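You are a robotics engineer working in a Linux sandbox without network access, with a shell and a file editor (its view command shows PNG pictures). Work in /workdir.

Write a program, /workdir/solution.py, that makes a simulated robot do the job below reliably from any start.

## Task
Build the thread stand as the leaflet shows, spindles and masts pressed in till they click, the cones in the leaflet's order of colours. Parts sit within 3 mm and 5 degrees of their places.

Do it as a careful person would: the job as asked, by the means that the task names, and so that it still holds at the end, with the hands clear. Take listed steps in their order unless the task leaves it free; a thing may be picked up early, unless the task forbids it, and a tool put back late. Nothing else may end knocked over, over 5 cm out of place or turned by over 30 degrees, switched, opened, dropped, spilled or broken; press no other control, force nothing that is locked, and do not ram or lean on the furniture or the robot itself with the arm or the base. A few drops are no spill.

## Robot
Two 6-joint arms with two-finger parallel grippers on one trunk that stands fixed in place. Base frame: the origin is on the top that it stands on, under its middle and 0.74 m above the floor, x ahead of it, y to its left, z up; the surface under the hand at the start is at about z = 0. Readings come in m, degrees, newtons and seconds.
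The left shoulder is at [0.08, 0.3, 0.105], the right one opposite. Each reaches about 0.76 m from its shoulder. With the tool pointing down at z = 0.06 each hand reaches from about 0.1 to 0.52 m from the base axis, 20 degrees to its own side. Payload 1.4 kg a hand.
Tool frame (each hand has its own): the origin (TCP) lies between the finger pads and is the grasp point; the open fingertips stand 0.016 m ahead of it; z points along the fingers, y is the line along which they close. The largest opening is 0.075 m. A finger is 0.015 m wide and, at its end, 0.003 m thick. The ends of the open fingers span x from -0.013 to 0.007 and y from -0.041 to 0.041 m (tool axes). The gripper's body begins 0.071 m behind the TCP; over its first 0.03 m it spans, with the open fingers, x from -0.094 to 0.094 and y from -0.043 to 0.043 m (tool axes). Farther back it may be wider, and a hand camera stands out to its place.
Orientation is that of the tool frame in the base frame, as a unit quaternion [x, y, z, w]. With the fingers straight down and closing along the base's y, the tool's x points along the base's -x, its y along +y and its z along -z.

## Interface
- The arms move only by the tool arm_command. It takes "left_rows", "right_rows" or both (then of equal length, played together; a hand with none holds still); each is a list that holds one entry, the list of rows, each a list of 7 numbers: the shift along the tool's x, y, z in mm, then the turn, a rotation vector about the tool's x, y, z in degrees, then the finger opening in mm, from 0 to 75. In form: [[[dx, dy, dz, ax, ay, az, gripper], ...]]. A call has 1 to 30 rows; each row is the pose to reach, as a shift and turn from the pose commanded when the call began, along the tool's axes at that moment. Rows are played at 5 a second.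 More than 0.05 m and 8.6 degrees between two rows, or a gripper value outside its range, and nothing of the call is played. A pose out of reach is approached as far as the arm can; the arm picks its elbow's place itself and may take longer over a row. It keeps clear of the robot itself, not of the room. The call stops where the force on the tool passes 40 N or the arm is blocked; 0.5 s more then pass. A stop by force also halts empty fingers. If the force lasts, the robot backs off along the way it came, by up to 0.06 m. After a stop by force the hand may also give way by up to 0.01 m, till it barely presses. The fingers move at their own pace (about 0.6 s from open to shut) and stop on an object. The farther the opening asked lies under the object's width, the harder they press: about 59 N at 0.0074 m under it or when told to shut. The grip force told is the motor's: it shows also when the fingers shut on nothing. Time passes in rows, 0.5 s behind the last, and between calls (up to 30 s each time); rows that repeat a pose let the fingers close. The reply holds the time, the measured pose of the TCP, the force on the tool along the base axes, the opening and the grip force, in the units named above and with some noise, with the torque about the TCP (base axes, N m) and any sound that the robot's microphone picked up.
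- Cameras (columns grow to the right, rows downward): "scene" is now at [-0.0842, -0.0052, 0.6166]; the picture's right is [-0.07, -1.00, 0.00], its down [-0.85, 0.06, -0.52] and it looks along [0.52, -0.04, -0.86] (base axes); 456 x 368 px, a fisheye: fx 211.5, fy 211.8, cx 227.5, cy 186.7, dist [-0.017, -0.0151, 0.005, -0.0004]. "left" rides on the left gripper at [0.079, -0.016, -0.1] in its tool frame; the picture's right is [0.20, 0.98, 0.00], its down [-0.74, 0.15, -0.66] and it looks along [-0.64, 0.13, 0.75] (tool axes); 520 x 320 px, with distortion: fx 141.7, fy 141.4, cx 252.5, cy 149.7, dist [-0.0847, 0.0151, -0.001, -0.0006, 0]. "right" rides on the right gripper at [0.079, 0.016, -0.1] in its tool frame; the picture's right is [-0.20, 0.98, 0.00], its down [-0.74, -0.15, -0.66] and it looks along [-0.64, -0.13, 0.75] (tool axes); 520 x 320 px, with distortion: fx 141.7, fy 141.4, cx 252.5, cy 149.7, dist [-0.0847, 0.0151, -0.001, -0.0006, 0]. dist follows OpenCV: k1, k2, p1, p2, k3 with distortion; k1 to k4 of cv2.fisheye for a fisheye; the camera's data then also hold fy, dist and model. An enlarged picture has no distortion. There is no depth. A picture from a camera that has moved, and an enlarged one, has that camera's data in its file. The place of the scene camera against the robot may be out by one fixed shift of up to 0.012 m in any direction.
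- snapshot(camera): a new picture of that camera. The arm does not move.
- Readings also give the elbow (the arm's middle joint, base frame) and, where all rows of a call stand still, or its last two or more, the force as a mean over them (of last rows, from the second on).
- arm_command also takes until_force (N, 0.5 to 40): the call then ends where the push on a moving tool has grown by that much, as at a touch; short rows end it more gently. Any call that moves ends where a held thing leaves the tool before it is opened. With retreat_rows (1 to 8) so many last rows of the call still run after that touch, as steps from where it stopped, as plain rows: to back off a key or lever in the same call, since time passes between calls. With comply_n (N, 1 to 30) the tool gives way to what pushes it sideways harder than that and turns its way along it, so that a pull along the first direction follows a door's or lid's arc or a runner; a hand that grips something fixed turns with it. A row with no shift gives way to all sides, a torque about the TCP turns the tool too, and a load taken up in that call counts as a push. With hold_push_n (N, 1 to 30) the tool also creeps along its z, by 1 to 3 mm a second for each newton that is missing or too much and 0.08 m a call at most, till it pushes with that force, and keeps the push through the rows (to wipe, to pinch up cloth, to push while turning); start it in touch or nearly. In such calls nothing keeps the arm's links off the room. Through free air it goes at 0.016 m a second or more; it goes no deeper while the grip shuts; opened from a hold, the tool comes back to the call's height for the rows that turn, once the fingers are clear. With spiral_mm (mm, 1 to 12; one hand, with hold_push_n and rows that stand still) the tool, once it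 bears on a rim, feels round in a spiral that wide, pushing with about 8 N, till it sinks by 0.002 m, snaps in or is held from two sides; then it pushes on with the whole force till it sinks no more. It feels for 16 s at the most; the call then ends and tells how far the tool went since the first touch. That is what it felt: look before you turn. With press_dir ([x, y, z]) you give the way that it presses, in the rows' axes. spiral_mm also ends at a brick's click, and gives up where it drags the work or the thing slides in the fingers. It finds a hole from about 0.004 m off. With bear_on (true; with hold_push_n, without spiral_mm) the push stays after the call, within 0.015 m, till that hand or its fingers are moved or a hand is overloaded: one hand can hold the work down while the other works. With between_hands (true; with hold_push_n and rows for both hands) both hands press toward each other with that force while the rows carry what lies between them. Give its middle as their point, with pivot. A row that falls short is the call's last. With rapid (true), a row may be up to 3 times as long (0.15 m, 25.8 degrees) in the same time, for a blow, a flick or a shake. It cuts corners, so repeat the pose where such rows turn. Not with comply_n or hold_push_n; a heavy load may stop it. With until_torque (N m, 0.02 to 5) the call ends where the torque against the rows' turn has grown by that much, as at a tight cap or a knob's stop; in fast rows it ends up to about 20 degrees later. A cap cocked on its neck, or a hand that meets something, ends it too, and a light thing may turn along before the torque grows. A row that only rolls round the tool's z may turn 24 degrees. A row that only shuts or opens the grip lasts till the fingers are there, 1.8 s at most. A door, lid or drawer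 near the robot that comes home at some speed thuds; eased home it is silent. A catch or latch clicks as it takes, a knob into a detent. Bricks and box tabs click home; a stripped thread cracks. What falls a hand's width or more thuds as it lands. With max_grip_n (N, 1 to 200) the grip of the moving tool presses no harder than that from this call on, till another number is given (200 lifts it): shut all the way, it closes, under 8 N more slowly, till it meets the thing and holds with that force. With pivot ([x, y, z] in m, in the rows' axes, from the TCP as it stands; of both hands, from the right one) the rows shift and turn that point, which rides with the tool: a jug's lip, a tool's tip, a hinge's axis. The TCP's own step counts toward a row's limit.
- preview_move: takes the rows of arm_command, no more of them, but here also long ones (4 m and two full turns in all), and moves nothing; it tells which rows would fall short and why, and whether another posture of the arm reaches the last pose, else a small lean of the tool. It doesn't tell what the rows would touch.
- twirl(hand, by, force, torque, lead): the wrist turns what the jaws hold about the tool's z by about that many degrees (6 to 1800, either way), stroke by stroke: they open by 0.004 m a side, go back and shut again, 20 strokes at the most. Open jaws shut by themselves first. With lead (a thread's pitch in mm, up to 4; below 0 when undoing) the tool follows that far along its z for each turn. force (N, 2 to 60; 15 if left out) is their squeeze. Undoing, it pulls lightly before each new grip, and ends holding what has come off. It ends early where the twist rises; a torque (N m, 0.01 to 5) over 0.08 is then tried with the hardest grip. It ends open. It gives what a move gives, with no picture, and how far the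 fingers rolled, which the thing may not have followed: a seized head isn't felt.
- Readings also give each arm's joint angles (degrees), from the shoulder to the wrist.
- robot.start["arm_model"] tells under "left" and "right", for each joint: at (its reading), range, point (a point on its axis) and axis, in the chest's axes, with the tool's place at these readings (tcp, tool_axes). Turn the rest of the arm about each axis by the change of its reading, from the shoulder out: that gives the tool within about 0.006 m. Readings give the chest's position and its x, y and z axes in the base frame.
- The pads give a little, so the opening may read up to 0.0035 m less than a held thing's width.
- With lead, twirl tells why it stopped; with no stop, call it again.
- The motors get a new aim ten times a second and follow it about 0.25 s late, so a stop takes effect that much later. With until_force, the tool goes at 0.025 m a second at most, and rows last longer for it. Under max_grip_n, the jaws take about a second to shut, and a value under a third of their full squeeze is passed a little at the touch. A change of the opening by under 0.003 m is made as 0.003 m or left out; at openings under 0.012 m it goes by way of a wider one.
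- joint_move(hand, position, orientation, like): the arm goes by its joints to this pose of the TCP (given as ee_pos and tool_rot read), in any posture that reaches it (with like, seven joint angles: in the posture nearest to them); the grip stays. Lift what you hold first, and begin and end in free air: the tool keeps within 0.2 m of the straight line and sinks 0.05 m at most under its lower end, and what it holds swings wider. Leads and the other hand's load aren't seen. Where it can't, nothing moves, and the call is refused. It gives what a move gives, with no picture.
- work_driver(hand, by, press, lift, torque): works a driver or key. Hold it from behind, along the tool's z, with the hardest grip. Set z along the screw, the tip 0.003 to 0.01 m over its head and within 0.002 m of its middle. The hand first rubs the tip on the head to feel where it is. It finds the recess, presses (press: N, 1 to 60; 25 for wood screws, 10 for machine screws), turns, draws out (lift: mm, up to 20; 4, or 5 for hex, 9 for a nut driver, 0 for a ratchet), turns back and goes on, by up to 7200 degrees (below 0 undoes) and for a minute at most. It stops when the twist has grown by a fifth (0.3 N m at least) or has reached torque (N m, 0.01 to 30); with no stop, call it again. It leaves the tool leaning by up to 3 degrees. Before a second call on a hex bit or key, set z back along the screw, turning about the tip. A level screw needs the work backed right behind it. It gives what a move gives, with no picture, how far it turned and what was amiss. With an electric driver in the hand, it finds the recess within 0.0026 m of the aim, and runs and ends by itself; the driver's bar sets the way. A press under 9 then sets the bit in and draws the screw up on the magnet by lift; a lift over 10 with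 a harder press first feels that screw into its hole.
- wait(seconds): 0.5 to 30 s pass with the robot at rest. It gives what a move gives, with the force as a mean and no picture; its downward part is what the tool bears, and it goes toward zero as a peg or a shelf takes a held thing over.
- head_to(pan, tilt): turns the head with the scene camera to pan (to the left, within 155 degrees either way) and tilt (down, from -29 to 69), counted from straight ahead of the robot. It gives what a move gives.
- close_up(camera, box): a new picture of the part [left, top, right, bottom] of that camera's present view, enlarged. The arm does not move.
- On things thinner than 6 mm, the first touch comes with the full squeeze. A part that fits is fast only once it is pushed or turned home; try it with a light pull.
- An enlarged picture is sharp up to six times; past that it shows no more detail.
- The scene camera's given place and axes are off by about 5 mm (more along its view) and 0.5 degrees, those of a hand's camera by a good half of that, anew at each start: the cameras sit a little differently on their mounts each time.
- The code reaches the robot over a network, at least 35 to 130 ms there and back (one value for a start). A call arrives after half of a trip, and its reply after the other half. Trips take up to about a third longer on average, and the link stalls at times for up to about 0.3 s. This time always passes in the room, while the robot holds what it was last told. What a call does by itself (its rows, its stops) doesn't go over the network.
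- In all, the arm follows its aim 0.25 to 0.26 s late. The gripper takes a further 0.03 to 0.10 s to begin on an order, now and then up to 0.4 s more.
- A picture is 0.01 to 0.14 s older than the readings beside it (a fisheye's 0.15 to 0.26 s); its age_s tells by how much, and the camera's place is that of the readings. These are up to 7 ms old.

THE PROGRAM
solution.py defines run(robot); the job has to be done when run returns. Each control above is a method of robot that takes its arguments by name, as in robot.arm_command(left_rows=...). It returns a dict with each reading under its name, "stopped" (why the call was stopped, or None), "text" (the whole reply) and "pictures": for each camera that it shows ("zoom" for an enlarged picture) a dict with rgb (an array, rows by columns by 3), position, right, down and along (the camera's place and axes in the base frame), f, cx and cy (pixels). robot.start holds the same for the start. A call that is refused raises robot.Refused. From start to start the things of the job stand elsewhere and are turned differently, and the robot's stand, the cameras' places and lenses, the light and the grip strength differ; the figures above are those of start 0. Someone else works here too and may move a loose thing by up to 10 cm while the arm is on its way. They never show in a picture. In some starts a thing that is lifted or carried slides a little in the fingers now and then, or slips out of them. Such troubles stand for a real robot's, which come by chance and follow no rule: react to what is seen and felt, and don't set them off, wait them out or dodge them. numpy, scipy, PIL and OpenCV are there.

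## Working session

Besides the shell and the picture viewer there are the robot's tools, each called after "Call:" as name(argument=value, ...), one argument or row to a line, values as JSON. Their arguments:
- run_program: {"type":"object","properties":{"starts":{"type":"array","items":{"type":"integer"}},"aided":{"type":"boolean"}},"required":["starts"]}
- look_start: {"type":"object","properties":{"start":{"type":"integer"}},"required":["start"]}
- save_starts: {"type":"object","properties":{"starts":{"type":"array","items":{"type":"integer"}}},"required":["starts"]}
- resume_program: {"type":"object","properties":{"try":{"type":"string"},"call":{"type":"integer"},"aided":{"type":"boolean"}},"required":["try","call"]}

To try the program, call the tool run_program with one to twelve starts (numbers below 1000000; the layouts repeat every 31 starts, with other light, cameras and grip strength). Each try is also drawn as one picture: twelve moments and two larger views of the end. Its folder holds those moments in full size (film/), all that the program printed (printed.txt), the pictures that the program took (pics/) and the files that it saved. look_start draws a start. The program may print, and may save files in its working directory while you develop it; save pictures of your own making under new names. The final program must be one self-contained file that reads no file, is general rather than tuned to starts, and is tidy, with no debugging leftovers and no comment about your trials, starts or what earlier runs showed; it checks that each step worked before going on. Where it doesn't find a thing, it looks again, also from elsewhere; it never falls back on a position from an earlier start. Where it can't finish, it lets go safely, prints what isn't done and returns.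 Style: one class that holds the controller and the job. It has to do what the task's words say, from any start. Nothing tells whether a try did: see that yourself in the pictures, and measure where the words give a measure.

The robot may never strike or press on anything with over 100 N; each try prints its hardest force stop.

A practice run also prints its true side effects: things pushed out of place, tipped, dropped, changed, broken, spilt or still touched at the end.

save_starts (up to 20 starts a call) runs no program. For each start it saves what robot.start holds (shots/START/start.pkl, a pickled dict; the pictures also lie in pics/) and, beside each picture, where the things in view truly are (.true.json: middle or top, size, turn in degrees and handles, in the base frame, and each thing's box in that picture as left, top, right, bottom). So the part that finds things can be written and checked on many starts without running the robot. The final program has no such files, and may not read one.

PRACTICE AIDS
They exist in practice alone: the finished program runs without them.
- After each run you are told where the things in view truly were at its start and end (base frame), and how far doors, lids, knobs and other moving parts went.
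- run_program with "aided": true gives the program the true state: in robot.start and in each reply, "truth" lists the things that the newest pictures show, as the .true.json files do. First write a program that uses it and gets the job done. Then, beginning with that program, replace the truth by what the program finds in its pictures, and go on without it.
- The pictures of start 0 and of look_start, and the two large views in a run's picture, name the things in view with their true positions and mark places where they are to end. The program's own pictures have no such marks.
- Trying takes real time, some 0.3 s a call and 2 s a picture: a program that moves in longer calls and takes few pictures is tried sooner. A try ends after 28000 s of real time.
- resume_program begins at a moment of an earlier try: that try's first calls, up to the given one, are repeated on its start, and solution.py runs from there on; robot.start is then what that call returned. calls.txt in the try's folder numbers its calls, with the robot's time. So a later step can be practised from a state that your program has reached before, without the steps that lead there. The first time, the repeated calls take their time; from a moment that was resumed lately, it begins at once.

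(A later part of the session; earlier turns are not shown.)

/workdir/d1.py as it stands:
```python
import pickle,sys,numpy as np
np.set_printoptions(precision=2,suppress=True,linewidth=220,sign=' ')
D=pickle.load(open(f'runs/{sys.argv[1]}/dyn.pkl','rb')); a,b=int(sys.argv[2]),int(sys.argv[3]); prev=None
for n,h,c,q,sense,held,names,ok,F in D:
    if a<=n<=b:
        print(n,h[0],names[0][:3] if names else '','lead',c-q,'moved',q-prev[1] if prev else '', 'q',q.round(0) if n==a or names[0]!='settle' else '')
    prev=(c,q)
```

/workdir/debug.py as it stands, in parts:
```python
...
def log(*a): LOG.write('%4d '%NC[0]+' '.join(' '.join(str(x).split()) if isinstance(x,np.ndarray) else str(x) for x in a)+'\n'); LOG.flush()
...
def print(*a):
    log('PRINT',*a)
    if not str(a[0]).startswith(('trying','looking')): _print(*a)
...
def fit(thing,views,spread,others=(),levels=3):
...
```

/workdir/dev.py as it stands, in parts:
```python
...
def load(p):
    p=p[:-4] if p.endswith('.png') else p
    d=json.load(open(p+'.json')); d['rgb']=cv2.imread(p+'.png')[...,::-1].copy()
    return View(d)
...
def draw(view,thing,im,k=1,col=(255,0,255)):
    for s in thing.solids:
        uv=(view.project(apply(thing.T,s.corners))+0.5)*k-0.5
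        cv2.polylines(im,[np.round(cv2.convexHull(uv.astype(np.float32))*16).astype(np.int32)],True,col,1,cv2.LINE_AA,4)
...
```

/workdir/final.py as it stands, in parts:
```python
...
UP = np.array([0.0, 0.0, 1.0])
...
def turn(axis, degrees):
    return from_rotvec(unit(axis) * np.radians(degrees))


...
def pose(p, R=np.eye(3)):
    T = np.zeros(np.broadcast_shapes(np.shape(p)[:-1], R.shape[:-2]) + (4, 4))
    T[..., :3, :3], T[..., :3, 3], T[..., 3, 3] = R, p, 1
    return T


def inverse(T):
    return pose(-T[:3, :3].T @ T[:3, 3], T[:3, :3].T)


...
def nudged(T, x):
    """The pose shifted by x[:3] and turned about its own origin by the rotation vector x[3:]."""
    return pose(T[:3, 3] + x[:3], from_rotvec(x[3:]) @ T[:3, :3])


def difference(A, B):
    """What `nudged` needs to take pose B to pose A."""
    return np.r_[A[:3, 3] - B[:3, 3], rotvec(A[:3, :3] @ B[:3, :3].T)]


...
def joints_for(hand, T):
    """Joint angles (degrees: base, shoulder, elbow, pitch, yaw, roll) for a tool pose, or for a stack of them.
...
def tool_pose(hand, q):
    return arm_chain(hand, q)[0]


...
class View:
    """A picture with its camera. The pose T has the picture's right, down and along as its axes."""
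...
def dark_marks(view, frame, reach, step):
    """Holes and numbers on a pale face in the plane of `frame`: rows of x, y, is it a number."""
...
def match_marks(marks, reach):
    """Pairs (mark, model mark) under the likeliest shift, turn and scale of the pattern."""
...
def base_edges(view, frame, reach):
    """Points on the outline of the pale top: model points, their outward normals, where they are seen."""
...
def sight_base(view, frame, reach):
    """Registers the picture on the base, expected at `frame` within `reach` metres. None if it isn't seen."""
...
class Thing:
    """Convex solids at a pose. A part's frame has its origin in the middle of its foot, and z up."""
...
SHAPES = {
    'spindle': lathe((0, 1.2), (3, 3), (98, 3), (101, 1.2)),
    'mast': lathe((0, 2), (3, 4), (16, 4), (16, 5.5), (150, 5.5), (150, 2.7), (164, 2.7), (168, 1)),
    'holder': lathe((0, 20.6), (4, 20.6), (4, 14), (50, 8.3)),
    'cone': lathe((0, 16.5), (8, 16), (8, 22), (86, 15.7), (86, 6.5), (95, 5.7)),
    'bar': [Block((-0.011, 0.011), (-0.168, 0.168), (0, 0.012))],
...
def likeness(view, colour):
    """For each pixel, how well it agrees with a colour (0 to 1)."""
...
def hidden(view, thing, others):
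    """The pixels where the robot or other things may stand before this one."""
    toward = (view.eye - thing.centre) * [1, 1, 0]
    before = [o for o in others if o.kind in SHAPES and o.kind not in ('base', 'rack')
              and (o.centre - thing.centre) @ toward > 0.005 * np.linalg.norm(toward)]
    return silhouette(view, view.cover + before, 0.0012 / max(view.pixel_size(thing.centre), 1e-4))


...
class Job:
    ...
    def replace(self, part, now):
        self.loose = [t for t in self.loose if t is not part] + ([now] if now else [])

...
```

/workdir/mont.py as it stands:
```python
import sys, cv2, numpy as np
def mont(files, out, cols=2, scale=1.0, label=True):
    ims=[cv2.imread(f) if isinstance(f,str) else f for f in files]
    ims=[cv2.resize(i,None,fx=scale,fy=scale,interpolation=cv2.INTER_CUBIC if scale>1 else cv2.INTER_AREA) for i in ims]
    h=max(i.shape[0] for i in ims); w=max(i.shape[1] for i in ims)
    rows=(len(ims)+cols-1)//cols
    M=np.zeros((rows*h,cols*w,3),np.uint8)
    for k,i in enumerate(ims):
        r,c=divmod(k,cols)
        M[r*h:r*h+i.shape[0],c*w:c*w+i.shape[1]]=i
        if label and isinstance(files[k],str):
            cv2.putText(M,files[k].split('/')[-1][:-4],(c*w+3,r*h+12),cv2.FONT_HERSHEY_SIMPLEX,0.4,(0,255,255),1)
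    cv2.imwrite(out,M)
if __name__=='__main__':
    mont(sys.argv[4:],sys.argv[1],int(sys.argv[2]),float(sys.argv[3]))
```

```bash
cd /workdir && cat > d2.py <<'E'
import pickle,sys,numpy as np
from dev import *
np.set_printoptions(precision=2,suppress=True,linewidth=220,sign=' ')
D=pickle.load(open(f'runs/{sys.argv[1]}/dyn.pkl','rb')); 
for hand in ('right','left'):
    L=[d for d in D if d[1]==hand]
    step=max(12,len(L)//14)
    for k in range(0,len(L),step):
        S=L[k:k+step]
        d=np.mean([np.r_[(lambda A,B:(1000*(inverse(B)@A)[:3,3]))(tool_pose(hand,c),tool_pose(hand,q)),c-q] for n,h,c,q,*_ in S],axis=0)
        print(hand[0],S[0][0],d[:3],d[3:],all(s[7] for s in S))
E
python3 d2.py 014_start4; python3 d2.py 012_start2
```

```text
r 1 [ 1.78  0.75  2.51] [ 0.1   0.29  0.26 -0.02 -0.14  0.06] True
r 148 [ 2.67  1.17  3.02] [ 0.13  0.33  0.43 -0.12 -0.2  -0.  ] True
r 248 [ 4.09 -1.99 -2.27] [-0.74 -0.04 -0.08  0.39  0.34 -0.16] True
r 413 [ 1.69 -3.97 -1.25] [-0.87  0.21 -0.44 -0.01  0.54 -0.25] True
r 489 [-0.07 -5.42  0.63] [-0.92  0.22 -0.19 -0.27  0.44 -0.1 ] True
r 645 [-0.58 -6.16  0.04] [-0.91  0.17 -0.08 -0.4   0.49 -0.03] True
r 758 [-0.57 -4.72 -2.92] [-0.92 -0.33  0.03 -0.39  0.6  -0.11] True
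r 840 [-1.33 -5.42 -5.53] [-0.82 -0.54 -0.07 -0.4   0.47 -0.11] True
r 908 [-1.49 -5.48 -5.01] [-0.79 -0.38 -0.25 -0.33  0.43 -0.05] True
r 983 [-2.26 -5.61 -6.6 ] [-0.82 -0.6  -0.25 -0.36  0.45 -0.1 ] True
r 1061 [-1.03 -5.95 -4.74] [-0.86 -0.33 -0.24 -0.31  0.45 -0.16] True
r 1129 [-1.03 -5.34 -5.69] [-0.84 -0.56 -0.05 -0.35  0.5  -0.21] True
r 1200 [-0.   -5.34 -1.7 ] [-0.83 -0.11 -0.03 -0.02  0.35  0.03] True
r 1274 [-0.   -4.61 -0.74] [-0.93  0.1  -0.17 -0.3   0.41 -0.23] True
r 1355 [ 12.63   1.69   5.76] [-0.78  0.99  0.9   1.4   0.02 -0.11] True
l 5 [ 0.92  0.26  3.55] [ 0.03  0.6  -0.17 -0.05  0.07  0.14] True
l 267 [-1.88 -0.66  0.35] [-0.    0.26 -0.44  0.03 -0.18  0.04] False
l 303 [ 0.97 -0.56  2.16] [-0.16  0.25  0.07 -0.14  0.26 -0.1 ] True
l 326 [-0.26 -1.01  0.43] [-0.05 -0.05  0.23 -0.27 -0.23 -0.  ] True
l 549 [-1.46 -0.14 -1.85] [-0.07 -0.23 -0.14 -0.08  0.11  0.01] True
l 581 [-2.81 -0.43 -1.17] [-0.06  0.05 -0.38 -0.18 -0.1  -0.06] True
l 606 [-0.16 -0.07  0.07] [ 0.07  0.14 -0.12 -0.06 -0.29  0.12] True
l 722 [ 9.92 -3.1   5.61] [-0.13  1.08  0.35  0.2  -0.29 -0.19] True
l 1381 [-1.8   0.97 -1.74] [ 0.04  0.12 -0.52 -0.09 -0.2  -0.07] True
l 1413 [-2.84 -0.12 -0.24] [-0.13 -0.14 -0.   -0.36 -0.26  0.04] True
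r 1 [-0.86  0.41  1.68] [ 0.14  0.4  -0.18 -0.11  0.05  0.19] True
r 84 [ 4.23  1.58  2.31] [ 0.07  0.32  0.28  0.45 -0.24  0.05] True
r 119 [ 5.24  1.31  4.15] [-0.03  0.53  0.5   0.35 -0.1  -0.05] True
r 154 [ 3.61  0.58  2.92] [-0.13  0.35  0.41  0.17  0.1  -0.16] True
r 191 [ 5.01  1.91  3.22] [-0.05  0.47  0.41  0.43 -0.11  0.05] True
r 218 [ 6.73  3.24  2.99] [ 0.05  0.51  0.53  0.66 -0.24  0.1 ] True
r 329 [ 0.39  0.32  0.05] [-0.05 -0.18  0.26 -0.2   0.13  0.  ] True
r 374 [-0.03  0.61  1.78] [ 0.05  0.16 -0.   -0.3   0.09  0.22] True
r 411 [-0.1  -0.61  0.92] [-0.11  0.05  0.12 -0.3   0.06  0.15] True
r 522 [-1.34 -1.1  -1.2 ] [-0.21 -0.1  -0.24 -0.19  0.17  0.03] True
r 561 [ 0.28 -1.19  1.48] [-0.12  0.28 -0.18 -0.22  0.17  0.1 ] True
r 599 [-2.4  -2.01 -0.89] [-0.38  0.19 -0.41 -0.15  0.37 -0.25] True
r 636 [ 4.44  0.8   0.09] [-0.09  0.21  0.02  0.8  -0.25  0.03] True
r 671 [-1.48 -1.57  0.82] [-0.11  0.36 -0.35 -0.11  0.19 -0.15] True
r 721 [ 8.85  3.08  3.3 ] [-0.23  0.71  0.53  1.2  -0.49 -0.11] True
l 5 [ 1.23 -0.54  2.93] [ 0.    0.33  0.2  -0.18 -0.04 -0.05] True
l 270 [ 0.04 -0.84  1.07] [-0.03  0.05  0.13 -0.14 -0.19  0.09] True
l 300 [-0.16 -0.77  0.43] [-0.01  0.06 -0.03  0.06 -0.25  0.07] True
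l 445 [-1.16  0.05 -0.03] [ 0.04  0.05 -0.15 -0.13 -0.2   0.11] True
l 471 [-0.58 -0.68 -0.87] [ 0.   -0.2   0.02  0.   -0.21  0.06] True
l 504 [-1.96 -0.23 -1.31] [ 0.12 -0.23  0.02 -0.3  -0.34  0.05] True
l 750 [-6.93 -1.49 -6.75] [-0.1  -0.96 -0.16 -0.46 -0.54 -0.03] True
l 775 [-8.53 -1.05 -8.01] [ 0.01 -0.95 -0.47 -0.47 -0.87 -0.18] True
l 790 [-4.44 -0.78 -4.53] [ 0.05 -0.8   0.24 -0.54 -0.65  0.16] True
l 805 [ 1.71 -1.16 -0.83] [-0.03 -0.51  0.8  -0.01  0.03  0.06] True
```

```bash
cd /workdir && python3 d1.py 014_start4 215 260; python3 d1.py 014_start4 345 375; sed -n 189,224p runs/014_start4/log.txt | cut -c1-150 | sed 's/  */ /g' | grep -v "fit\|reg"
```

```text
215 r pre lead [-0.09  2.64  2.93  2.47 -0.8  -0.12] moved [ 0.2   0.33  0.68 -0.81 -0.18  0.05] q [ 23.   9. 101.  55.  12. -35.]
216 r pre lead [ 0.16  0.41  0.33  0.38 -0.26 -0.  ] moved [-0.17 -0.18 -0.04 -0.09  0.18 -0.01] q [ 23.   9. 101.  55.  12. -35.]
217 r set lead [ 0.19  0.31  0.44  0.25 -0.37  0.02] moved [-0.03  0.11 -0.11  0.14  0.11 -0.03] q [ 23.   9. 100.  55.  12. -35.]
218 r gli lead [-0.04 -0.46 -0.61  0.21  0.34 -0.11] moved [ -3.06  -3.68 -11.84  16.44   0.74  -3.17] q [ 20.   6.  89.  72.  13. -38.]
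219 r tra lead [-0.16  0.14 -0.46  0.64 -0.29  0.43] moved [-115.75    6.92  -36.26    8.82  -15.43   39.32] q [-96.  13.  52.  81.  -2.   1.]
223 r tra lead [ 0.27 -0.35  0.86 -0.95  0.37 -0.46] moved [ 76.86 -31.97  72.13 -45.8   22.31 -22.31] q [-19. -19. 125.  35.  20. -21.]
227 r gli lead [ 0.3   0.55  0.78 -0.96 -0.55  0.24] moved [ 1.84  2.56  1.51 -4.48 -0.97  1.18] q [-17. -17. 126.  30.  19. -20.]
228 r gli lead [ 0.32  0.29  0.81 -0.84 -0.68  0.34] moved [  3.64  10.26   1.77 -12.89  -2.28   2.93] q [-14.  -7. 128.  17.  17. -17.]
229 r set lead [ 0.16  0.11  0.85 -0.77 -0.4   0.17] moved [ 0.16  0.18 -0.04 -0.07 -0.29  0.17] q [-13.  -6. 128.  17.  16. -17.]
230 r gli lead [ 0.23 -0.82 -0.41 -0.07 -0.32  0.18] moved [ 0.01 -1.63 -7.81  9.9  -0.08  0.16] q [-13.  -8. 120.  27.  16. -16.]
231 r tra lead [ 0.04  0.43  0.63 -0.71  0.46 -0.42] moved [20.18 -6.87  7.6   1.01  6.79 -7.87] q [  7. -15. 128.  28.  23. -24.]
239 r gli lead [-0.    0.35  0.62 -0.97  0.36 -0.33] moved [-0.3   0.8   2.21 -2.26  0.19 -0.33] q [  6. -14. 130.  26.  23. -25.]
243 r set lead [ 0.02  0.2   0.29 -0.53  0.37 -0.64] moved [-0.03  0.1   0.01 -0.26 -0.05 -0.05] q 
247 r gli lead [ 0.04  0.44  0.72 -0.77 -0.39 -0.17] moved [ 0.32  0.57  2.47 -3.31 -0.32  0.38] q [  7. -13. 132.  23.  23. -24.]
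248 r pre lead [ 0.07  1.11  1.51  3.85 -1.13 -0.13] moved [ 0.01  0.07  0.1   0.07 -0.27 -0.1 ] q [  7. -13. 132.  23.  23. -24.]
249 r pre lead [ 0.17  1.16  2.35  5.6  -1.91  0.21] moved [-0.1   0.67  0.18 -0.1   0.12 -0.37] q [  7. -13. 133.  22.  23. -25.]
250 r pre lead [ 0.01  2.03  2.77  7.63 -2.25  0.11] moved [ 0.13  0.05  1.15 -1.15 -0.3   0.01] q [  7. -13. 134.  21.  23. -25.]
251 r pre lead [-0.02  0.08  0.49  1.12 -0.58  0.06] moved [ 0.03  0.02 -0.25 -0.21  0.35 -0.06] q [  7. -13. 133.  21.  23. -25.]
252 r set lead [ 0.27  0.11  0.43  0.46 -0.45  0.19] moved [-0.29 -0.03  0.06  0.66 -0.13 -0.13] q [  6. -13. 133.  22.  23. -25.]
253 r gli lead [ 0.1  -0.36 -0.75  0.74 -0.07 -0.26] moved [ -8.28 -11.42  -5.2   19.55   5.03  -7.34] q [ -2. -24. 128.  41.  28. -32.]
254 r tra lead [-0.26  0.33  0.13 -0.11 -0.36  0.17] moved [-94.12  36.34 -76.51  40.1  -30.03  33.99] q [-96.  12.  52.  81.  -2.   2.]
259 l tra lead [-0.09  0.85  0.51 -0.6  -0.28  0.01] moved [ 64.22  13.82  22.51 -25.96   1.64  -4.55] q [-32.  26.  74.  55.  -1.  -3.]
349 r tra lead [-0.63  1.28 -0.3  -0.14  0.13 -0.21] moved [-91.13   8.21  29.53 -14.93   2.83 -12.92] q [  9.  21.  82.  62.   3. -11.]
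353 r gli lead [-0.74  0.86  0.46 -0.78  0.77  0.34] moved [-0.02  1.18  2.12 -3.17  0.31  0.27] q [  9.  22.  84.  59.   3. -11.]
354 r gli lead [-0.56  1.39 -0.45 -0.01  0.63  0.54] moved [  0.26   4.33   6.36 -11.17   0.06   0.26] q [  9.  26.  91.  48.   3. -11.]
355 r set lead [-0.5   0.56 -0.38 -0.32  0.72  0.14] moved [-0.02  0.64 -0.73  0.31 -0.06  0.44] q 
356 r set lead [-0.44  0.39 -0.42 -0.36  0.64 -0.28] moved [-0.17 -0.04  0.07 -0.12  0.19 -0.37] q 
357 r set lead [-0.44  0.4  -0.41 -0.03  0.34  0.16] moved [ 0.01 -0.01 -0.01 -0.33  0.3  -0.44] q [  9.  27.  90.  48.   4. -11.]
358 r gli lead [-0.6  -0.82 -0.8   0.46  0.42 -0.02] moved [ 0.38 -1.09 -6.93  8.46 -0.08  0.13] q [  9.  26.  83.  56.   4. -11.]
359 r tra lead [-0.66  0.45 -0.09 -0.02  0.16 -0.34] moved [ 24.    -5.35 -12.99  23.25   8.75 -34.94] q [ 33.  20.  70.  80.  12. -46.]
367 r gli lead [-1.12 -0.71  0.31 -0.45  0.66 -0.27] moved [-0.21 -1.31  4.87 -3.89  0.81 -0.42] q [ 33.  19.  75.  76.  13. -46.]
371 r gli lead [-0.78 -0.63  0.08 -0.39  0.04  0.25] moved [-0.06 -0.13  0.11 -0.25 -1.07  0.6 ] q [ 33.  19.  75.  76.  12. -46.]
372 r set lead [-0.8  -0.45 -0.66 -0.31  0.22  0.25] moved [ 0.2   0.06 -0.07  0.05 -0.18  0.34] q 
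373 r set lead [-0.96 -0.67 -0.43 -0.13  0.94 -0.6 ] moved [-0.08 -0.07  0.05 -0.13  0.22 -0.69] q 
374 r set lead [-0.95 -0.84 -0.34 -0.18  0.87 -0.35] moved [-0.11  0.01 -0.04  0.05  0.12  0.07] q 
375 r set lead [-1.   -0.76 -0.29 -0.13  0.5  -0.36] moved [ 0.08 -0.18 -0.05 -0.04 -0.22  0.08] q 
 222 === spindle steel -> spindle 5 1s cost 2.9 right [ 411. -345. 71.] lean 0 grip 45/66 | take 0.2 p[ 412. -346. 86.] hd 10 tilt 45 open 30 | put 0
 223 travel right p[ 360. -355. 139.] hd 10 tilt 45 err [-1.2 -1.6 1.7] 0.0s
 227 glide [ 372.4 -352.5 126.2] err [-1.1 0.5 1.2] F [-0.4 -1.2 1.2] w 29.4
 228 glide [ 411.3 -345.5 86.2] err [-0.4 0.2 -0.2] F [-0.9 -1.2 1.3] w 29.4
 228 settle 0 [ 0.4 -0.2 0.2]
 229 fingers 4.5
 230 glide [ 411.6 -345.2 125.3] err [-1. 0.1 -1.8] F [-0.1 -0.1 -2.2] w 4.5
 231 travel right p[ 368. -212. 113.] hd 40 tilt 45 err [-0.1 0.7 0.7] 0.3s
 235 AIM spindle 5
 239 glide [ 367.1 -211.9 101. ] err [-1.5 0.3 -0.2] F [ 0.7 -0.3 1.3] w 4.5
 243 settle 1 [ 0.6 -0. 0.5]
 247 glide [ 367.4 -211.7 87.4] err [0.1 0.1 1.1] F [-1. -1.8 2.6] w 4.5
 248 press [-0.6 -1. 5.8] F [2.3 0.9 2.7] w 4.5
 249 press [-1.9 -1.5 1.5] F [2.8 1.1 5.7] w 4.5
 250 TEXT ['heard: snap'] w 0.0749 0.0045
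 250 press [-3.3 -2.2 -3.9] F [3.1 0.9 8.5] w 4.5
 251 press [-1.1 -0.8 -1.9] F [ 1. -0.4 -0.1] w 4.5
 252 fingers 29.4
 253 glide [ 324.1 -246.9 131.4] err [ 0.5 0.1 -0.1] F [ 0.3 1.6 -1.5] w 29.4
 254 travel right p[ 8. -667. 289.] hd -98 tilt 33 err [0.7 0.5 1.8] 0.1s
 256 insp spindle d [-0. 0. 0.5] lean 0.0 match 0.72 seen 0.70
 256 insp spindle d [ 0. -0. -0.1] lean 0.1 match 0.65 seen 0.69
 256 insp spindle d [0.1 0. 0.5] lean 0.1 match 0.79 seen 0.70
 256 insp spindle d [0.1 0.3 0.6] lean 0.2 match 0.76 seen 0.70
 256 insp spindle d [ 0. -0.1 0.4] lean 0.5 match 0.76 seen 0.71
 257 === holder black -> holder 1 1s cost 3.6 left [460. 66. 30.] lean 0 grip 20/34 | take 0.0 p[460. 66. 39.] hd -30 tilt 20 open 47 | put 3.4 p[369
```

```bash
cd /workdir && cat > d3.py <<'E'
import pickle,sys,numpy as np
from dev import *
np.set_printoptions(precision=2,suppress=True,linewidth=220,sign=' ')
D=pickle.load(open(f'runs/014_start4/dyn.pkl','rb')); 
n,h,c,q,*_=[d for d in D if d[0]==254][0]
E=tool_pose(h,c)@inverse(tool_pose(h,q))
for k in (375,850):
    n,h,c2,q2,*_=[d for d in D if d[0]==k][0]
    print(joints_for(h,E@tool_pose(h,q2))-q2)
# fit E from the leads
L=[d for d in D if d[1]=='right' and 349<=d[0]<1350 and 'press' not in d[6]]
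def res(x):
    E=nudged(tool_pose('right',q),x)@inverse(tool_pose('right',q))
    return np.concatenate([joints_for('right',inverse(E)@tool_pose('right',d[2]))-d[3] for d in L])
x=least_squares(res,np.zeros(6),x_scale=0.01,loss='soft_l1').x
print(x[:3]*1000,np.degrees(x[3:]))
d=difference(tool_pose(h,c),tool_pose(h,q)); print(d[:3]*1000,np.degrees(d[3:]))
E
python3 d3.py; sed -n 226,243p runs/014_start4/log.txt | cut -c1-190 | sed 's/  */ /g' | grep -v "fit\|reg"; sed -n 255,275p runs/014_start4/calls.txt | cut -c1-200
```

```text
[-0.94  0.04 -0.08  0.04  0.45 -0.26]
[-0.88 -0.08 -0.06  0.02  0.45 -0.08]
[-2.07 -1.72 -6.2 ] [ 0.66 -0.2  -0.51]
[-2.74 -1.06 -2.48] [ 0.37  0.16 -0.61]
 263 glide [443.4 75.8 91.1] err [-1.1 -0.6 2.5] F [ 2.3 -1.2 1.5] w 47.0
 264 glide [460.5 66.1 38.4] err [-1.5 0.3 1.7] F [-1.3 -0.2 1.2] w 47.0
 265 settle 1 [ 0.1 -0.5 -1.3]
 266 TEXT ['stopped in row 1 (left hand): the held thing left the tool; the commanded pose is now the measured one'] w 0.0093 0.0294
 266 PRINT trying again: the left arm stopped: stopped in row 1 (left hand): the held thing left the tool; the commanded pose is now the measured one
 267 fingers 47.0
 271 travel left p[ 8. 667. 289.] hd 98 tilt 33 err [ 0.1 -1.4 -0.6] 0.2s
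 273 insp spindle d [0. 0. 0.] lean 0.0 match 0.75 seen 0.70
 273 insp spindle d [ 0. 0. -0.2] lean 0.1 match 0.66 seen 0.69
 273 insp spindle d [0.1 0. 0.7] lean 0.1 match 0.79 seen 0.70
 273 insp spindle d [0.1 0.3 0.6] lean 0.2 match 0.76 seen 0.70
 273 insp spindle d [ 0. -0.1 0.6] lean 0.4 match 0.77 seen 0.71
 276 found holder black [438. 79.9 30.8] lean 0 match 0.55 seen 1.00 TE [-1.6 -0.3 -0.2] 0
255 274.8 s close_up
256 274.9 s close_up
257 275.2 s close_up
258 283.1 s arm_command
259 286.4 s arm_command
260 286.5 s close_up
261 286.6 s close_up
262 286.6 s close_up
263 288.1 s arm_command
264 289.9 s arm_command
265 290.6 s arm_command
266 292.7 s arm_command
267 293.7 s arm_command
268 295.3 s arm_command
269 296.1 s joint_move
270 302.8 s arm_command
271 306.6 s arm_command
272 306.6 s close_up
273 306.8 s close_up
274 307.1 s close_up
275 307.4 s close_up
```

```bash
cd /workdir && for s in 012_start2 012_start11 014_start1 014_start7 014_start10 014_start14 014_start18 014_start19 014_start0; do echo "-- $s"; awk '/===/{name=$3" "$6" "$7; put=$0; sub(/.*put /,"",put)} /AIM/{aim=1} /travel/{aim=0} /reg/{ if(aim){ k=name" | "put; if(!(k in t)&&!(k in f)) order[++n]=k; if($3=="True") t[k]++; else f[k]++ } } END{for(i=1;i<=n;i++){k=order[i]; if(f[k]>0) print k, "ok",t[k]+0,"fail",f[k]+0}}' runs/$s/log.txt | sed 's/  */ /g'; done; ls runs/014_start4/pics | head -5; ls runs/014_start4/pics | wc -l; cat mont.py
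```

```text
-- 012_start2
spindle spindle 1 | 0.3 p[366. 19. 96.] hd 81 tilt 20 ok 2 fail 1
mast mast 1 | 0.4 p[365. 58. 129.] hd 81 tilt 25 ok 2 fail 1
-- 012_start11
-- 014_start1
cone cone 3 | 1.2 p[366. -91. 115.] hd -70 tilt 55 ok 0 fail 2
mast mast 1 | 0.5 p[369. 59. 129.] hd 70 tilt 25 ok 2 fail 1
-- 014_start7
mast mast 1 | 0.3 p[359. 52. 129.] hd 80 tilt 25 ok 4 fail 2
bar the guide | 1.5 p[359. -68. 178.] hd -90 tilt 35 ok 13 fail 1
-- 014_start10
cone cone 1 | 0.6 p[366. 25. 105.] hd -60 tilt 55 ok 0 fail 2
mast mast 1 | 0.4 p[369. 59. 129.] hd 80 tilt 25 ok 18 fail 1
bar the guide | 0.9 p[368. -32. 178.] hd -90 tilt 40 ok 60 fail 7
-- 014_start14
-- 014_start18
spindle spindle 1 | 0.4 p[373. 7. 96.] hd 80 tilt 20 ok 0 fail 3
mast mast 1 | 0.4 p[373. 46. 129.] hd 80 tilt 25 ok 2 fail 11
bar the guide | 0.9 p[373. -45. 178.] hd -90 tilt 40 ok 4 fail 1
-- 014_start19
spindle spindle 1 | 0.3 p[358. -29. 96.] hd 68 tilt 15 ok 8 fail 6
mast mast 1 | 0.4 p[359. 10. 129.] hd 68 tilt 20 ok 22 fail 108
mast mast 1 | 0.5 p[359. 10. 129.] hd 88 tilt 25 ok 37 fail 35
mast mast 2 | 0.8 p[ 351. -299. 149.] hd 28 tilt 20 ok 61 fail 67
-- 014_start0
holder holder 5 | 3.0 p[ 370. -205. 78.] hd -80 tilt 50 ok 0 fail 2
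cone cone 2 | 0.4 p[371. -39. 100.] hd -80 tilt 30 ok 2 fail 1
mast mast 1 | 0.5 p[371. 58. 129.] hd 80 tilt 25 ok 58 fail 122
mast mast 1 | 0.6 p[371. 58. 129.] hd 70 tilt 40 ok 5 fail 120
mast mast 1 | 0.4 p[370. 54. 158.] hd 80 tilt 30 ok 42 fail 136
000_left.json
000_left.png
000_right.json
000_right.png
000_scene.json
1176
import sys, cv2, numpy as np
def mont(files, out, cols=2, scale=1.0, label=True):
    ims=[cv2.imread(f) if isinstance(f,str) else f for f in files]
    ims=[cv2.resize(i,None,fx=scale,fy=scale,interpolation=cv2.INTER_CUBIC if scale>1 else cv2.INTER_AREA) for i in ims]
    h=max(i.shape[0] for i in ims); w=max(i.shape[1] for i in ims)
    rows=(len(ims)+cols-1)//cols
    M=np.zeros((rows*h,cols*w,3),np.uint8)
    for k,i in enumerate(ims):
        r,c=divmod(k,cols)
        M[r*h:r*h+i.shape[0],c*w:c*w+i.shape[1]]=i
        if label and isinstance(files[k],str):
            cv2.putText(M,files[k].split('/')[-1][:-4],(c*w+3,r*h+12),cv2.FONT_HERSHEY_SIMPLEX,0.4,(0,255,255),1)
    cv2.imwrite(out,M)
if __name__=='__main__':
    mont(sys.argv[4:],sys.argv[1],int(sys.argv[2]),float(sys.argv[3]))
```

```bash
cd /workdir && ls runs/014_start4/pics | grep zoom.png | awk -F_ '$1>775 && $1<805' | tr '\n' ' '; python3 mont.py view/m.png 2 1.0 runs/014_start4/pics/{797,799}_zoom.png runs/014_start4/pics/{798,778}_zoom.png
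```

```text
776_zoom.png 777_zoom.png 778_zoom.png 779_zoom.png 782_zoom.png 783_zoom.png 784_zoom.png 799_zoom.png 800_zoom.png 801_zoom.png 802_zoom.png 803_zoom.png 804_zoom.png [ WARN:0@0.005] global loadsave.cpp:275 findDecoder imread_('runs/014_start4/pics/797_zoom.png'): can't open/read file: check file path/integrity
[ WARN:0@0.009] global loadsave.cpp:275 findDecoder imread_('runs/014_start4/pics/798_zoom.png'): can't open/read file: check file path/integrity
Traceback (most recent call last):
  File "/workdir/mont.py", line 15, in <module>
    mont(sys.argv[4:],sys.argv[1],int(sys.argv[2]),float(sys.argv[3]))
    ~~~~^^^^^^^^^^^^^^^^^^^^^^^^^^^^^^^^^^^^^^^^^^^^^^^^^^^^^^^^^^^^^^
  File "/workdir/mont.py", line 4, in mont
    ims=[cv2.resize(i,None,fx=scale,fy=scale,interpolation=cv2.INTER_CUBIC if scale>1 else cv2.INTER_AREA) for i in ims]
         ~~~~~~~~~~^^^^^^^^^^^^^^^^^^^^^^^^^^^^^^^^^^^^^^^^^^^^^^^^^^^^^^^^^^^^^^^^^^^^^^^^^^^^^^^^^^^^^^^
cv2.error: OpenCV(4.12.0) /io/opencv/modules/imgproc/src/resize.cpp:4208: error: (-215:Assertion failed) !ssize.empty() in function 'resize'
```

View /workdir/view/m.png

```text
The path /workdir/view/m.png does not exist. Please provide a valid path.
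```

```bash
cd /workdir && cat >> dev.py <<'E'
def picname(run,call):
    """file of the picture that call number `call` of the run took"""
    names=[l.split()[-1] for l in open(f'/workdir/runs/{run}/calls.txt') if l[:1].isdigit()]
    k=sum(n in('close_up','snapshot') for n in names[:call])
    return sorted(glob.glob(f'/workdir/runs/{run}/pics/{k:03d}_*.png'))[-1]
def pics(run,calls,cols=2,scale=1.0): mont([picname(run,c) for c in calls],'/workdir/view/m.png',cols,scale)
E
head -3 runs/014_start4/calls.txt; python3 -c "
from dev import *
pics('014_start4',[797,798,799,778])"
```

```text
1 2.8 s arm_command
2 5.8 s arm_command
3 5.9 s close_upTraceback (most recent call last):
  File "<string>", line 3, in <module>
    pics('014_start4',[797,798,799,778])
    ~~~~^^^^^^^^^^^^^^^^^^^^^^^^^^^^^^^^
  File "/workdir/dev.py", line 36, in pics
    def pics(run,calls,cols=2,scale=1.0): mont([picname(run,c) for c in calls],'/workdir/view/m.png',cols,scale)
                                                ~~~~~~~^^^^^^^
  File "/workdir/dev.py", line 35, in picname
    return sorted(glob.glob(f'/workdir/runs/{run}/pics/{k:03d}_*.png'))[-1]
           ~~~~~~~~~~~~~~~~~~~~~~~~~~~~~~~~~~~~~~~~~~~~~~~~~~~~~~~~~~~~^^^^
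IndexError: list index out of range
```

View /workdir/view/m.png

```text
The path /workdir/view/m.png does not exist. Please provide a valid path.
```

```bash
cd /workdir && cat runs/014_start4/pics/799_zoom.json | tr -d ' \n' | cut -c1-500; echo; grep -c close_up runs/014_start4/calls.txt; ls runs/014_start4/pics/*.png | wc -l; sed -n 776,802p runs/014_start4/calls.txt | tr '\n' ';'; ls runs/014_start4/pics/*.png | head -12 | xargs -n1 basename | tr '\n' ' '; head -20 runs/014_start4/calls.txt | tr '\n' ';'
```

```text
{"position":[0.3137,-0.1984,0.2591],"right":[-0.8592,0.5019,0.0999],"down":[0.2892,0.3153,0.9038],"along":[0.4221,0.8055,-0.4161],"f":333.3,"cx":341.8,"cy":396.2,"age_s":0.04}

583
588
776 900.8 s close_up;777 906.5 s arm_command;778 906.6 s close_up;779 906.7 s close_up;780 906.8 s close_up;781 908.0 s arm_command;782 909.8 s arm_command;783 910.6 s arm_command;784 911.3 s arm_command;785 912.1 s arm_command;786 913.0 s arm_command;787 913.8 s arm_command;788 914.5 s arm_command;789 915.3 s arm_command;790 916.3 s arm_command;791 917.9 s arm_command;792 923.1 s arm_command;793 923.2 s close_up;794 923.3 s close_up;795 923.4 s close_up;796 923.5 s close_up;797 923.7 s close_up;798 923.8 s close_up;799 923.9 s close_up;800 925.2 s arm_command;801 925.2 s close_up;802 925.4 s close_up;000_left.png 000_right.png 000_scene.png 004_zoom.png 009_zoom.png 013_scene.png 014_zoom.png 015_zoom.png 016_zoom.png 017_zoom.png 018_zoom.png 019_zoom.png 1 2.8 s arm_command;2 5.8 s arm_command;3 5.9 s close_up;4 10.7 s arm_command;5 13.5 s arm_command;6 16.0 s arm_command;7 16.1 s close_up;8 20.9 s arm_command;9 22.2 s head_to;10 22.3 s snapshot;11 22.7 s close_up;12 23.0 s close_up;13 23.1 s close_up;14 23.3 s close_up;15 23.4 s close_up;16 23.7 s close_up;17 24.0 s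 close_up;18 24.3 s close_up;19 24.6 s close_up;20 24.9 s close_up;
```

```bash
cd /workdir && python3 - <<'E'
s=open('dev.py').read()
s=s.replace("""    return sorted(glob.glob(f'/workdir/runs/{run}/pics/{k:03d}_*.png'))[-1]""","""    return sorted(glob.glob(f'/workdir/runs/{run}/pics/*.png'),key=lambda f:int(f.split('/')[-1].split('_')[0]))[3:][k-1]""")
open('dev.py','w').write(s)
E
python3 -c "
from dev import *
pics('014_start4',[797,798,799,778])"
```

```text
(no output)
```

View /workdir/view/m.png

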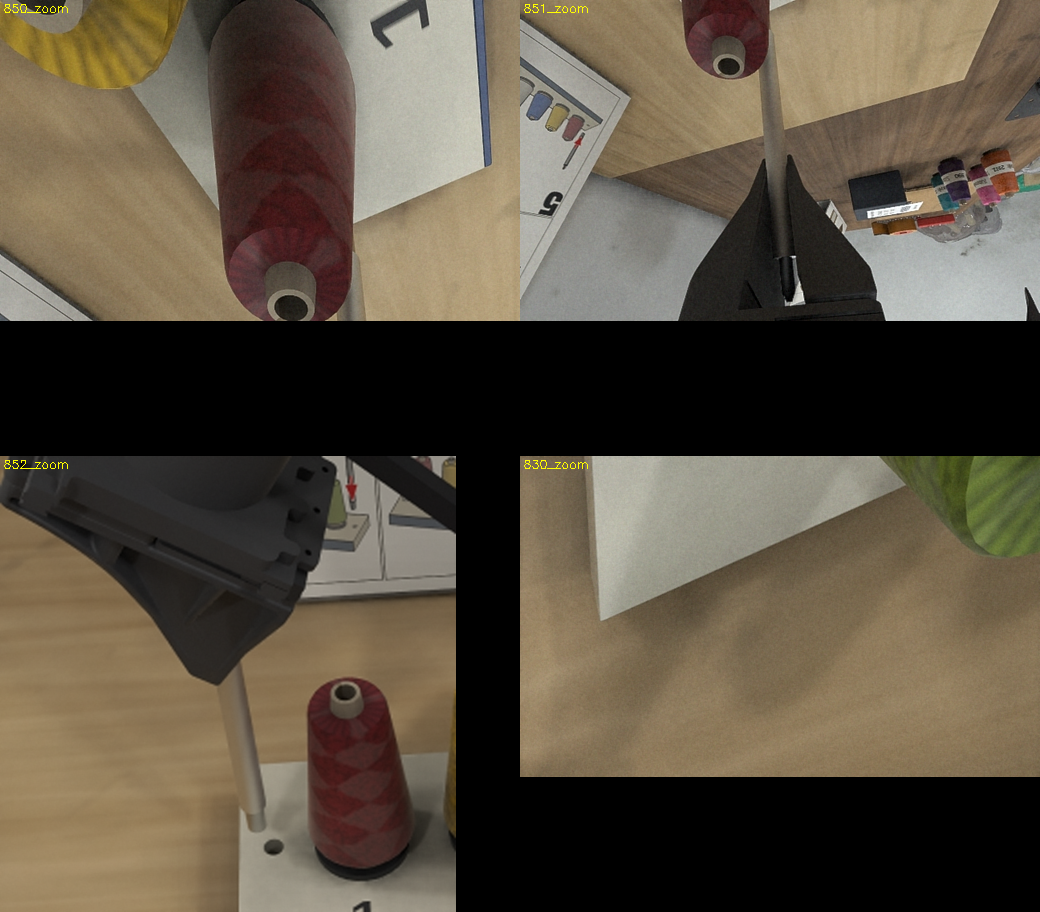

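```bash
cd /workdir && cat >> dev.py <<'E'
def unpack(p):
    d,jpg,T,white,cover=p; d=dict(d); d['rgb']=cv2.imdecode(jpg,1); v=View(d,T,white)
    class S:
        def __init__(s,c): s.corners=c
    v.cover=[Thing('robot',T,[S(c) for c in cs]) for T,cs in cover]; return v
def fitfile(run,call):
    f=sorted(glob.glob(f'/workdir/runs/{run}/dbg/{call:04d}_*.pkl'))
    out=[]
    for p in f:
        th,spread,others,views=pickle.load(open(p,'rb')); mk=lambda L:[Thing(k,T,colour=c) for k,c,T in L if k in SHAPES]
        out.append((mk(th),spread,mk(others),[unpack(v) for v in views]))
    return out
def regcases(run,which='False'):
    L=open(f'/workdir/runs/{run}/log.txt').read().split('\n'); base=None
    for l in L:
        w=l.replace('[',' ').replace(']',' ').split()
        if len(w)>1 and w[1]=='base': base=pose(np.array(w[2:5],float)/1000,turn(UP,float(w[5])))
        if len(w)>2 and w[1]=='track' and w[2]!='FAILED': base=nudged(base,np.array([float(w[2]),float(w[3]),0,0,0,float(w[4])])/1000)
        if len(w)>2 and w[1]=='reg' and w[2]==which:
            n=int(w[0]); F=fitfile(run,n+2)
            if F and len(F[0][3])==2:
                v=F[0][3][0]; p=load(picname(run,n))
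                if np.allclose(p.data['position'],v.data['position'],atol=3e-4): yield n,View(p.data,v.T,v.white),base,F[0][0][0]
E
cat > t20.py <<'E'
from dev import *
for run in sys.argv[1].split(','):
    C=list(regcases(run)); print(run,len(C))
    for n,v,base,th in C[::max(1,len(C)//7)]:
        marks=dark_marks(v,base,0.017,0.0005); pairs=match_marks(marks,0.011); e=base_edges(v,base,0.011)
        s=sight_base(v,base,0.011)
        print(n,th.kind,'marks',len(marks),[m for _,m in pairs],'edges',len(e),sorted(set(tuple(x[1][:2].astype(int).tolist()) for x in e)), s and (s.inliers,len(s.uv),round(s.error,2),(1000*difference(s.view.T,v.T)[:3]).round(1)))
E
python3 t20.py 014_start4,014_start19,014_start0,014_start18
```

```text
014_start4 54
67 spindle marks 3 [4, 6, 11] edges 22 [(-1, 0), (0, -1), (1, 0)] (28, 28, 0.05, array([ 0.9, -2.9, -0.2]))
797 mast marks 0 [] edges 13 [(-1, 0), (0, 1), (1, 0)] None
870 mast marks 0 [] edges 14 [(-1, 0), (0, 1), (1, 0)] None
937 mast marks 1 [] edges 13 [(-1, 0), (0, 1), (1, 0)] None
1010 mast marks 1 [] edges 12 [(-1, 0), (0, 1), (1, 0)] None
1069 mast marks 0 [] edges 12 [(-1, 0), (0, 1), (1, 0)] None
1145 mast marks 1 [] edges 12 [(-1, 0), (0, 1), (1, 0)] None
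1205 mast marks 1 [] edges 13 [(-1, 0), (0, 1), (1, 0)] None
014_start19 122
61 spindle marks 0 [] edges 3 [(-1, 0), (1, 0)] None
840 mast marks 0 [] edges 15 [(-1, 0), (0, 1), (1, 0)] None
1018 mast marks 0 [] edges 16 [(-1, 0), (0, 1), (1, 0)] None
1629 mast marks 0 [] edges 16 [(-1, 0), (0, 1), (1, 0)] None
2023 mast marks 0 [] edges 12 [(-1, 0), (0, 1), (1, 0)] None
2160 mast marks 0 [] edges 11 [(-1, 0), (0, 1), (1, 0)] None
2721 mast marks 0 [] edges 20 [(1, 0)] None
2835 mast marks 0 [] edges 20 [(1, 0)] None
014_start0 384
94 spindle marks 1 [6] edges 18 [(-1, 0), (0, -1), (1, 0)] (20, 20, 0.01, array([0.5, 1.6, 1.2]))
1965 mast marks 0 [] edges 10 [(1, 0)] None
2532 mast marks 0 [] edges 11 [(1, 0)] None
3171 mast marks 0 [] edges 9 [(-1, 0), (0, 1), (1, 0)] None
3813 mast marks 0 [] edges 13 [(0, 1), (1, 0)] None
4448 mast marks 2 [] edges 13 [(-1, 0), (0, 1), (1, 0)] None
5056 mast marks 1 [] edges 12 [(-1, 0), (0, 1), (1, 0)] None
5707 mast marks 0 [] edges 30 [(0, 1), (1, 0)] None
014_start18 23
62 spindle marks 0 [] edges 0 [] None
79 spindle marks 3 [1, 5, 7] edges 30 [(-1, 0), (0, 1), (1, 0)] (36, 37, 0.03, array([-0.9, -0.9,  0.3]))
410 cone marks 0 [] edges 7 [(1, 0)] None
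628 mast marks 0 [] edges 8 [(1, 0)] None
644 mast marks 0 [] edges 14 [(-1, 0), (0, 1), (1, 0)] None
671 mast marks 0 [] edges 14 [(-1, 0), (0, 1), (1, 0)] None
691 mast marks 0 [] edges 15 [(-1, 0), (0, 1), (1, 0)] None
781 bar marks 3 [9, 10, 11] edges 23 [(-1, 0), (0, -1)] (27, 29, 0.06, array([-14.9,   2.7,   2.6]))
```

```bash
cd /workdir && grep -n "yellow" runs/014_start12/log.txt | head -5 | cut -c1-200; n=$(grep -n "=== *cone yellow" runs/014_start12/log.txt | head -1 | cut -d: -f1); sed -n "$n,$((n+14))p" runs/014_start12/log.txt | cut -c1-170 | sed 's/  */ /g' | grep -v insp
```

```text
8:  13 colours ['red', 'yellow', 'blue', 'white', 'green']
16:  26 found cone yellow [339.2 206.2 54.1] lean 0 match 0.64 seen 0.91 TE [-1.7 -0.3 0.1] 0
459: 534 ===  cone yellow -> cone 2 0s cost 2.0 left [339. 206. 54.] lean 0 grip 30/66 | take 0.0 p[339. 206. 73.] hd -21 tilt 30 open 60 | put 1.0 p[354. -84. 100.] hd -61 tilt 30
472: 545 found cone yellow [338.8 206. 54.6] lean 0 match 0.66 seen 1.00 TE [-2.1 -0.5 0.6] 0
557: 636 ===  cone yellow -> cone 2 0s cost 2.0 left [339. 206. 55.] lean 0 grip 35/66 | take 0.0 p[339. 206. 73.] hd -21 tilt 35 open 60 | put 0.4 p[354. -84. 100.] hd -81 tilt 35
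 534 === cone yellow -> cone 2 0s cost 2.0 left [339. 206. 54.] lean 0 grip 30/66 | take 0.0 p[339. 206. 73.] hd -21 tilt 30 open 60 | put 1.0 p[354. -84. 100.] hd -61 t
 536 travel left p[304. 220. 138.] hd -21 tilt 30 err [0.1 1.6 1.1] 0.1s
 537 reg False [0. 0. 0.] 3
 539 fit cone d [-0. -0. -0.2] [ 0.3 -0.2 0. ] m 0.24 s 0.87 nv 2 c [339. 205.9 53.9] lean 0.1 TE [-1.8 -0.5 -0.1] 0
 539 fit cone d [ 0.2 0.2 -0.6] [ 0.5 -0.3 5. ] m 0.25 s 0.87 nv 2 c [339.2 206. 53.6] lean 0.2 TE [-1.6 -0.5 -0.4] 0
 539 fit cone d [-0.1 0. 0.2] [ 0. -0. -0.6] m 0.24 s 0.87 nv 2 c [339.1 206. 53.7] lean 0.2 TE [-1.7 -0.5 -0.3] 0
 539 PRINT trying again: a cone is not where it was
 541 travel left p[ 8. 667. 289.] hd 98 tilt 33 err [ 0.6 -1.3 -0.4] 0.1s
 545 found cone yellow [338.8 206. 54.6] lean 0 match 0.66 seen 1.00 TE [-2.1 -0.5 0.6] 0
 545 === cone blue -> cone 3 0s cost 0.6 right [243. 94. 53.] lean 1 grip 20/66 | take 0.0 p[243. 94. 72.] hd 68 tilt 20 open 60 | put 0.3 p[ 354. -142. 100.] hd 49 tilt
```

```bash
cd /workdir && cat > t21.py <<'E'
from dev import *
F=fitfile(sys.argv[1],int(sys.argv[2]))[int(sys.argv[3]) if len(sys.argv)>3 else 0]
(th,f),spread,others,views=F; ims=[]
for v in views:
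    im=v.rgb.copy(); draw(v,f,im); print(v.white)
    ims+=[im[...,::-1].copy(), np.repeat((255*(likeness(v,th.colour) if th.colour!='steel' else 0*v.rgb[...,0])*(1-0.5*hidden(v,f,others))+60*hidden(v,f,others)).clip(0,255).astype(np.uint8)[...,None],3,-1)]
    g=fit(f,[v],spread*0.3,others); print('single',g.match,g.seen,(g.centre-f.centre)*1000)
mont(ims,'view/m.png',2,0.8)
E
python3 t21.py 014_start12 539
```

```text
[176.5    171.0264 150.    ]
single -0.0007415356263914935 1.0 [ 0.1693  0.5295 -0.0044]
[173.4688 172.4741 150.3921]
single 0.5272199984239059 0.7406051824104296 [-0.3037 -0.2212  0.0434]
```

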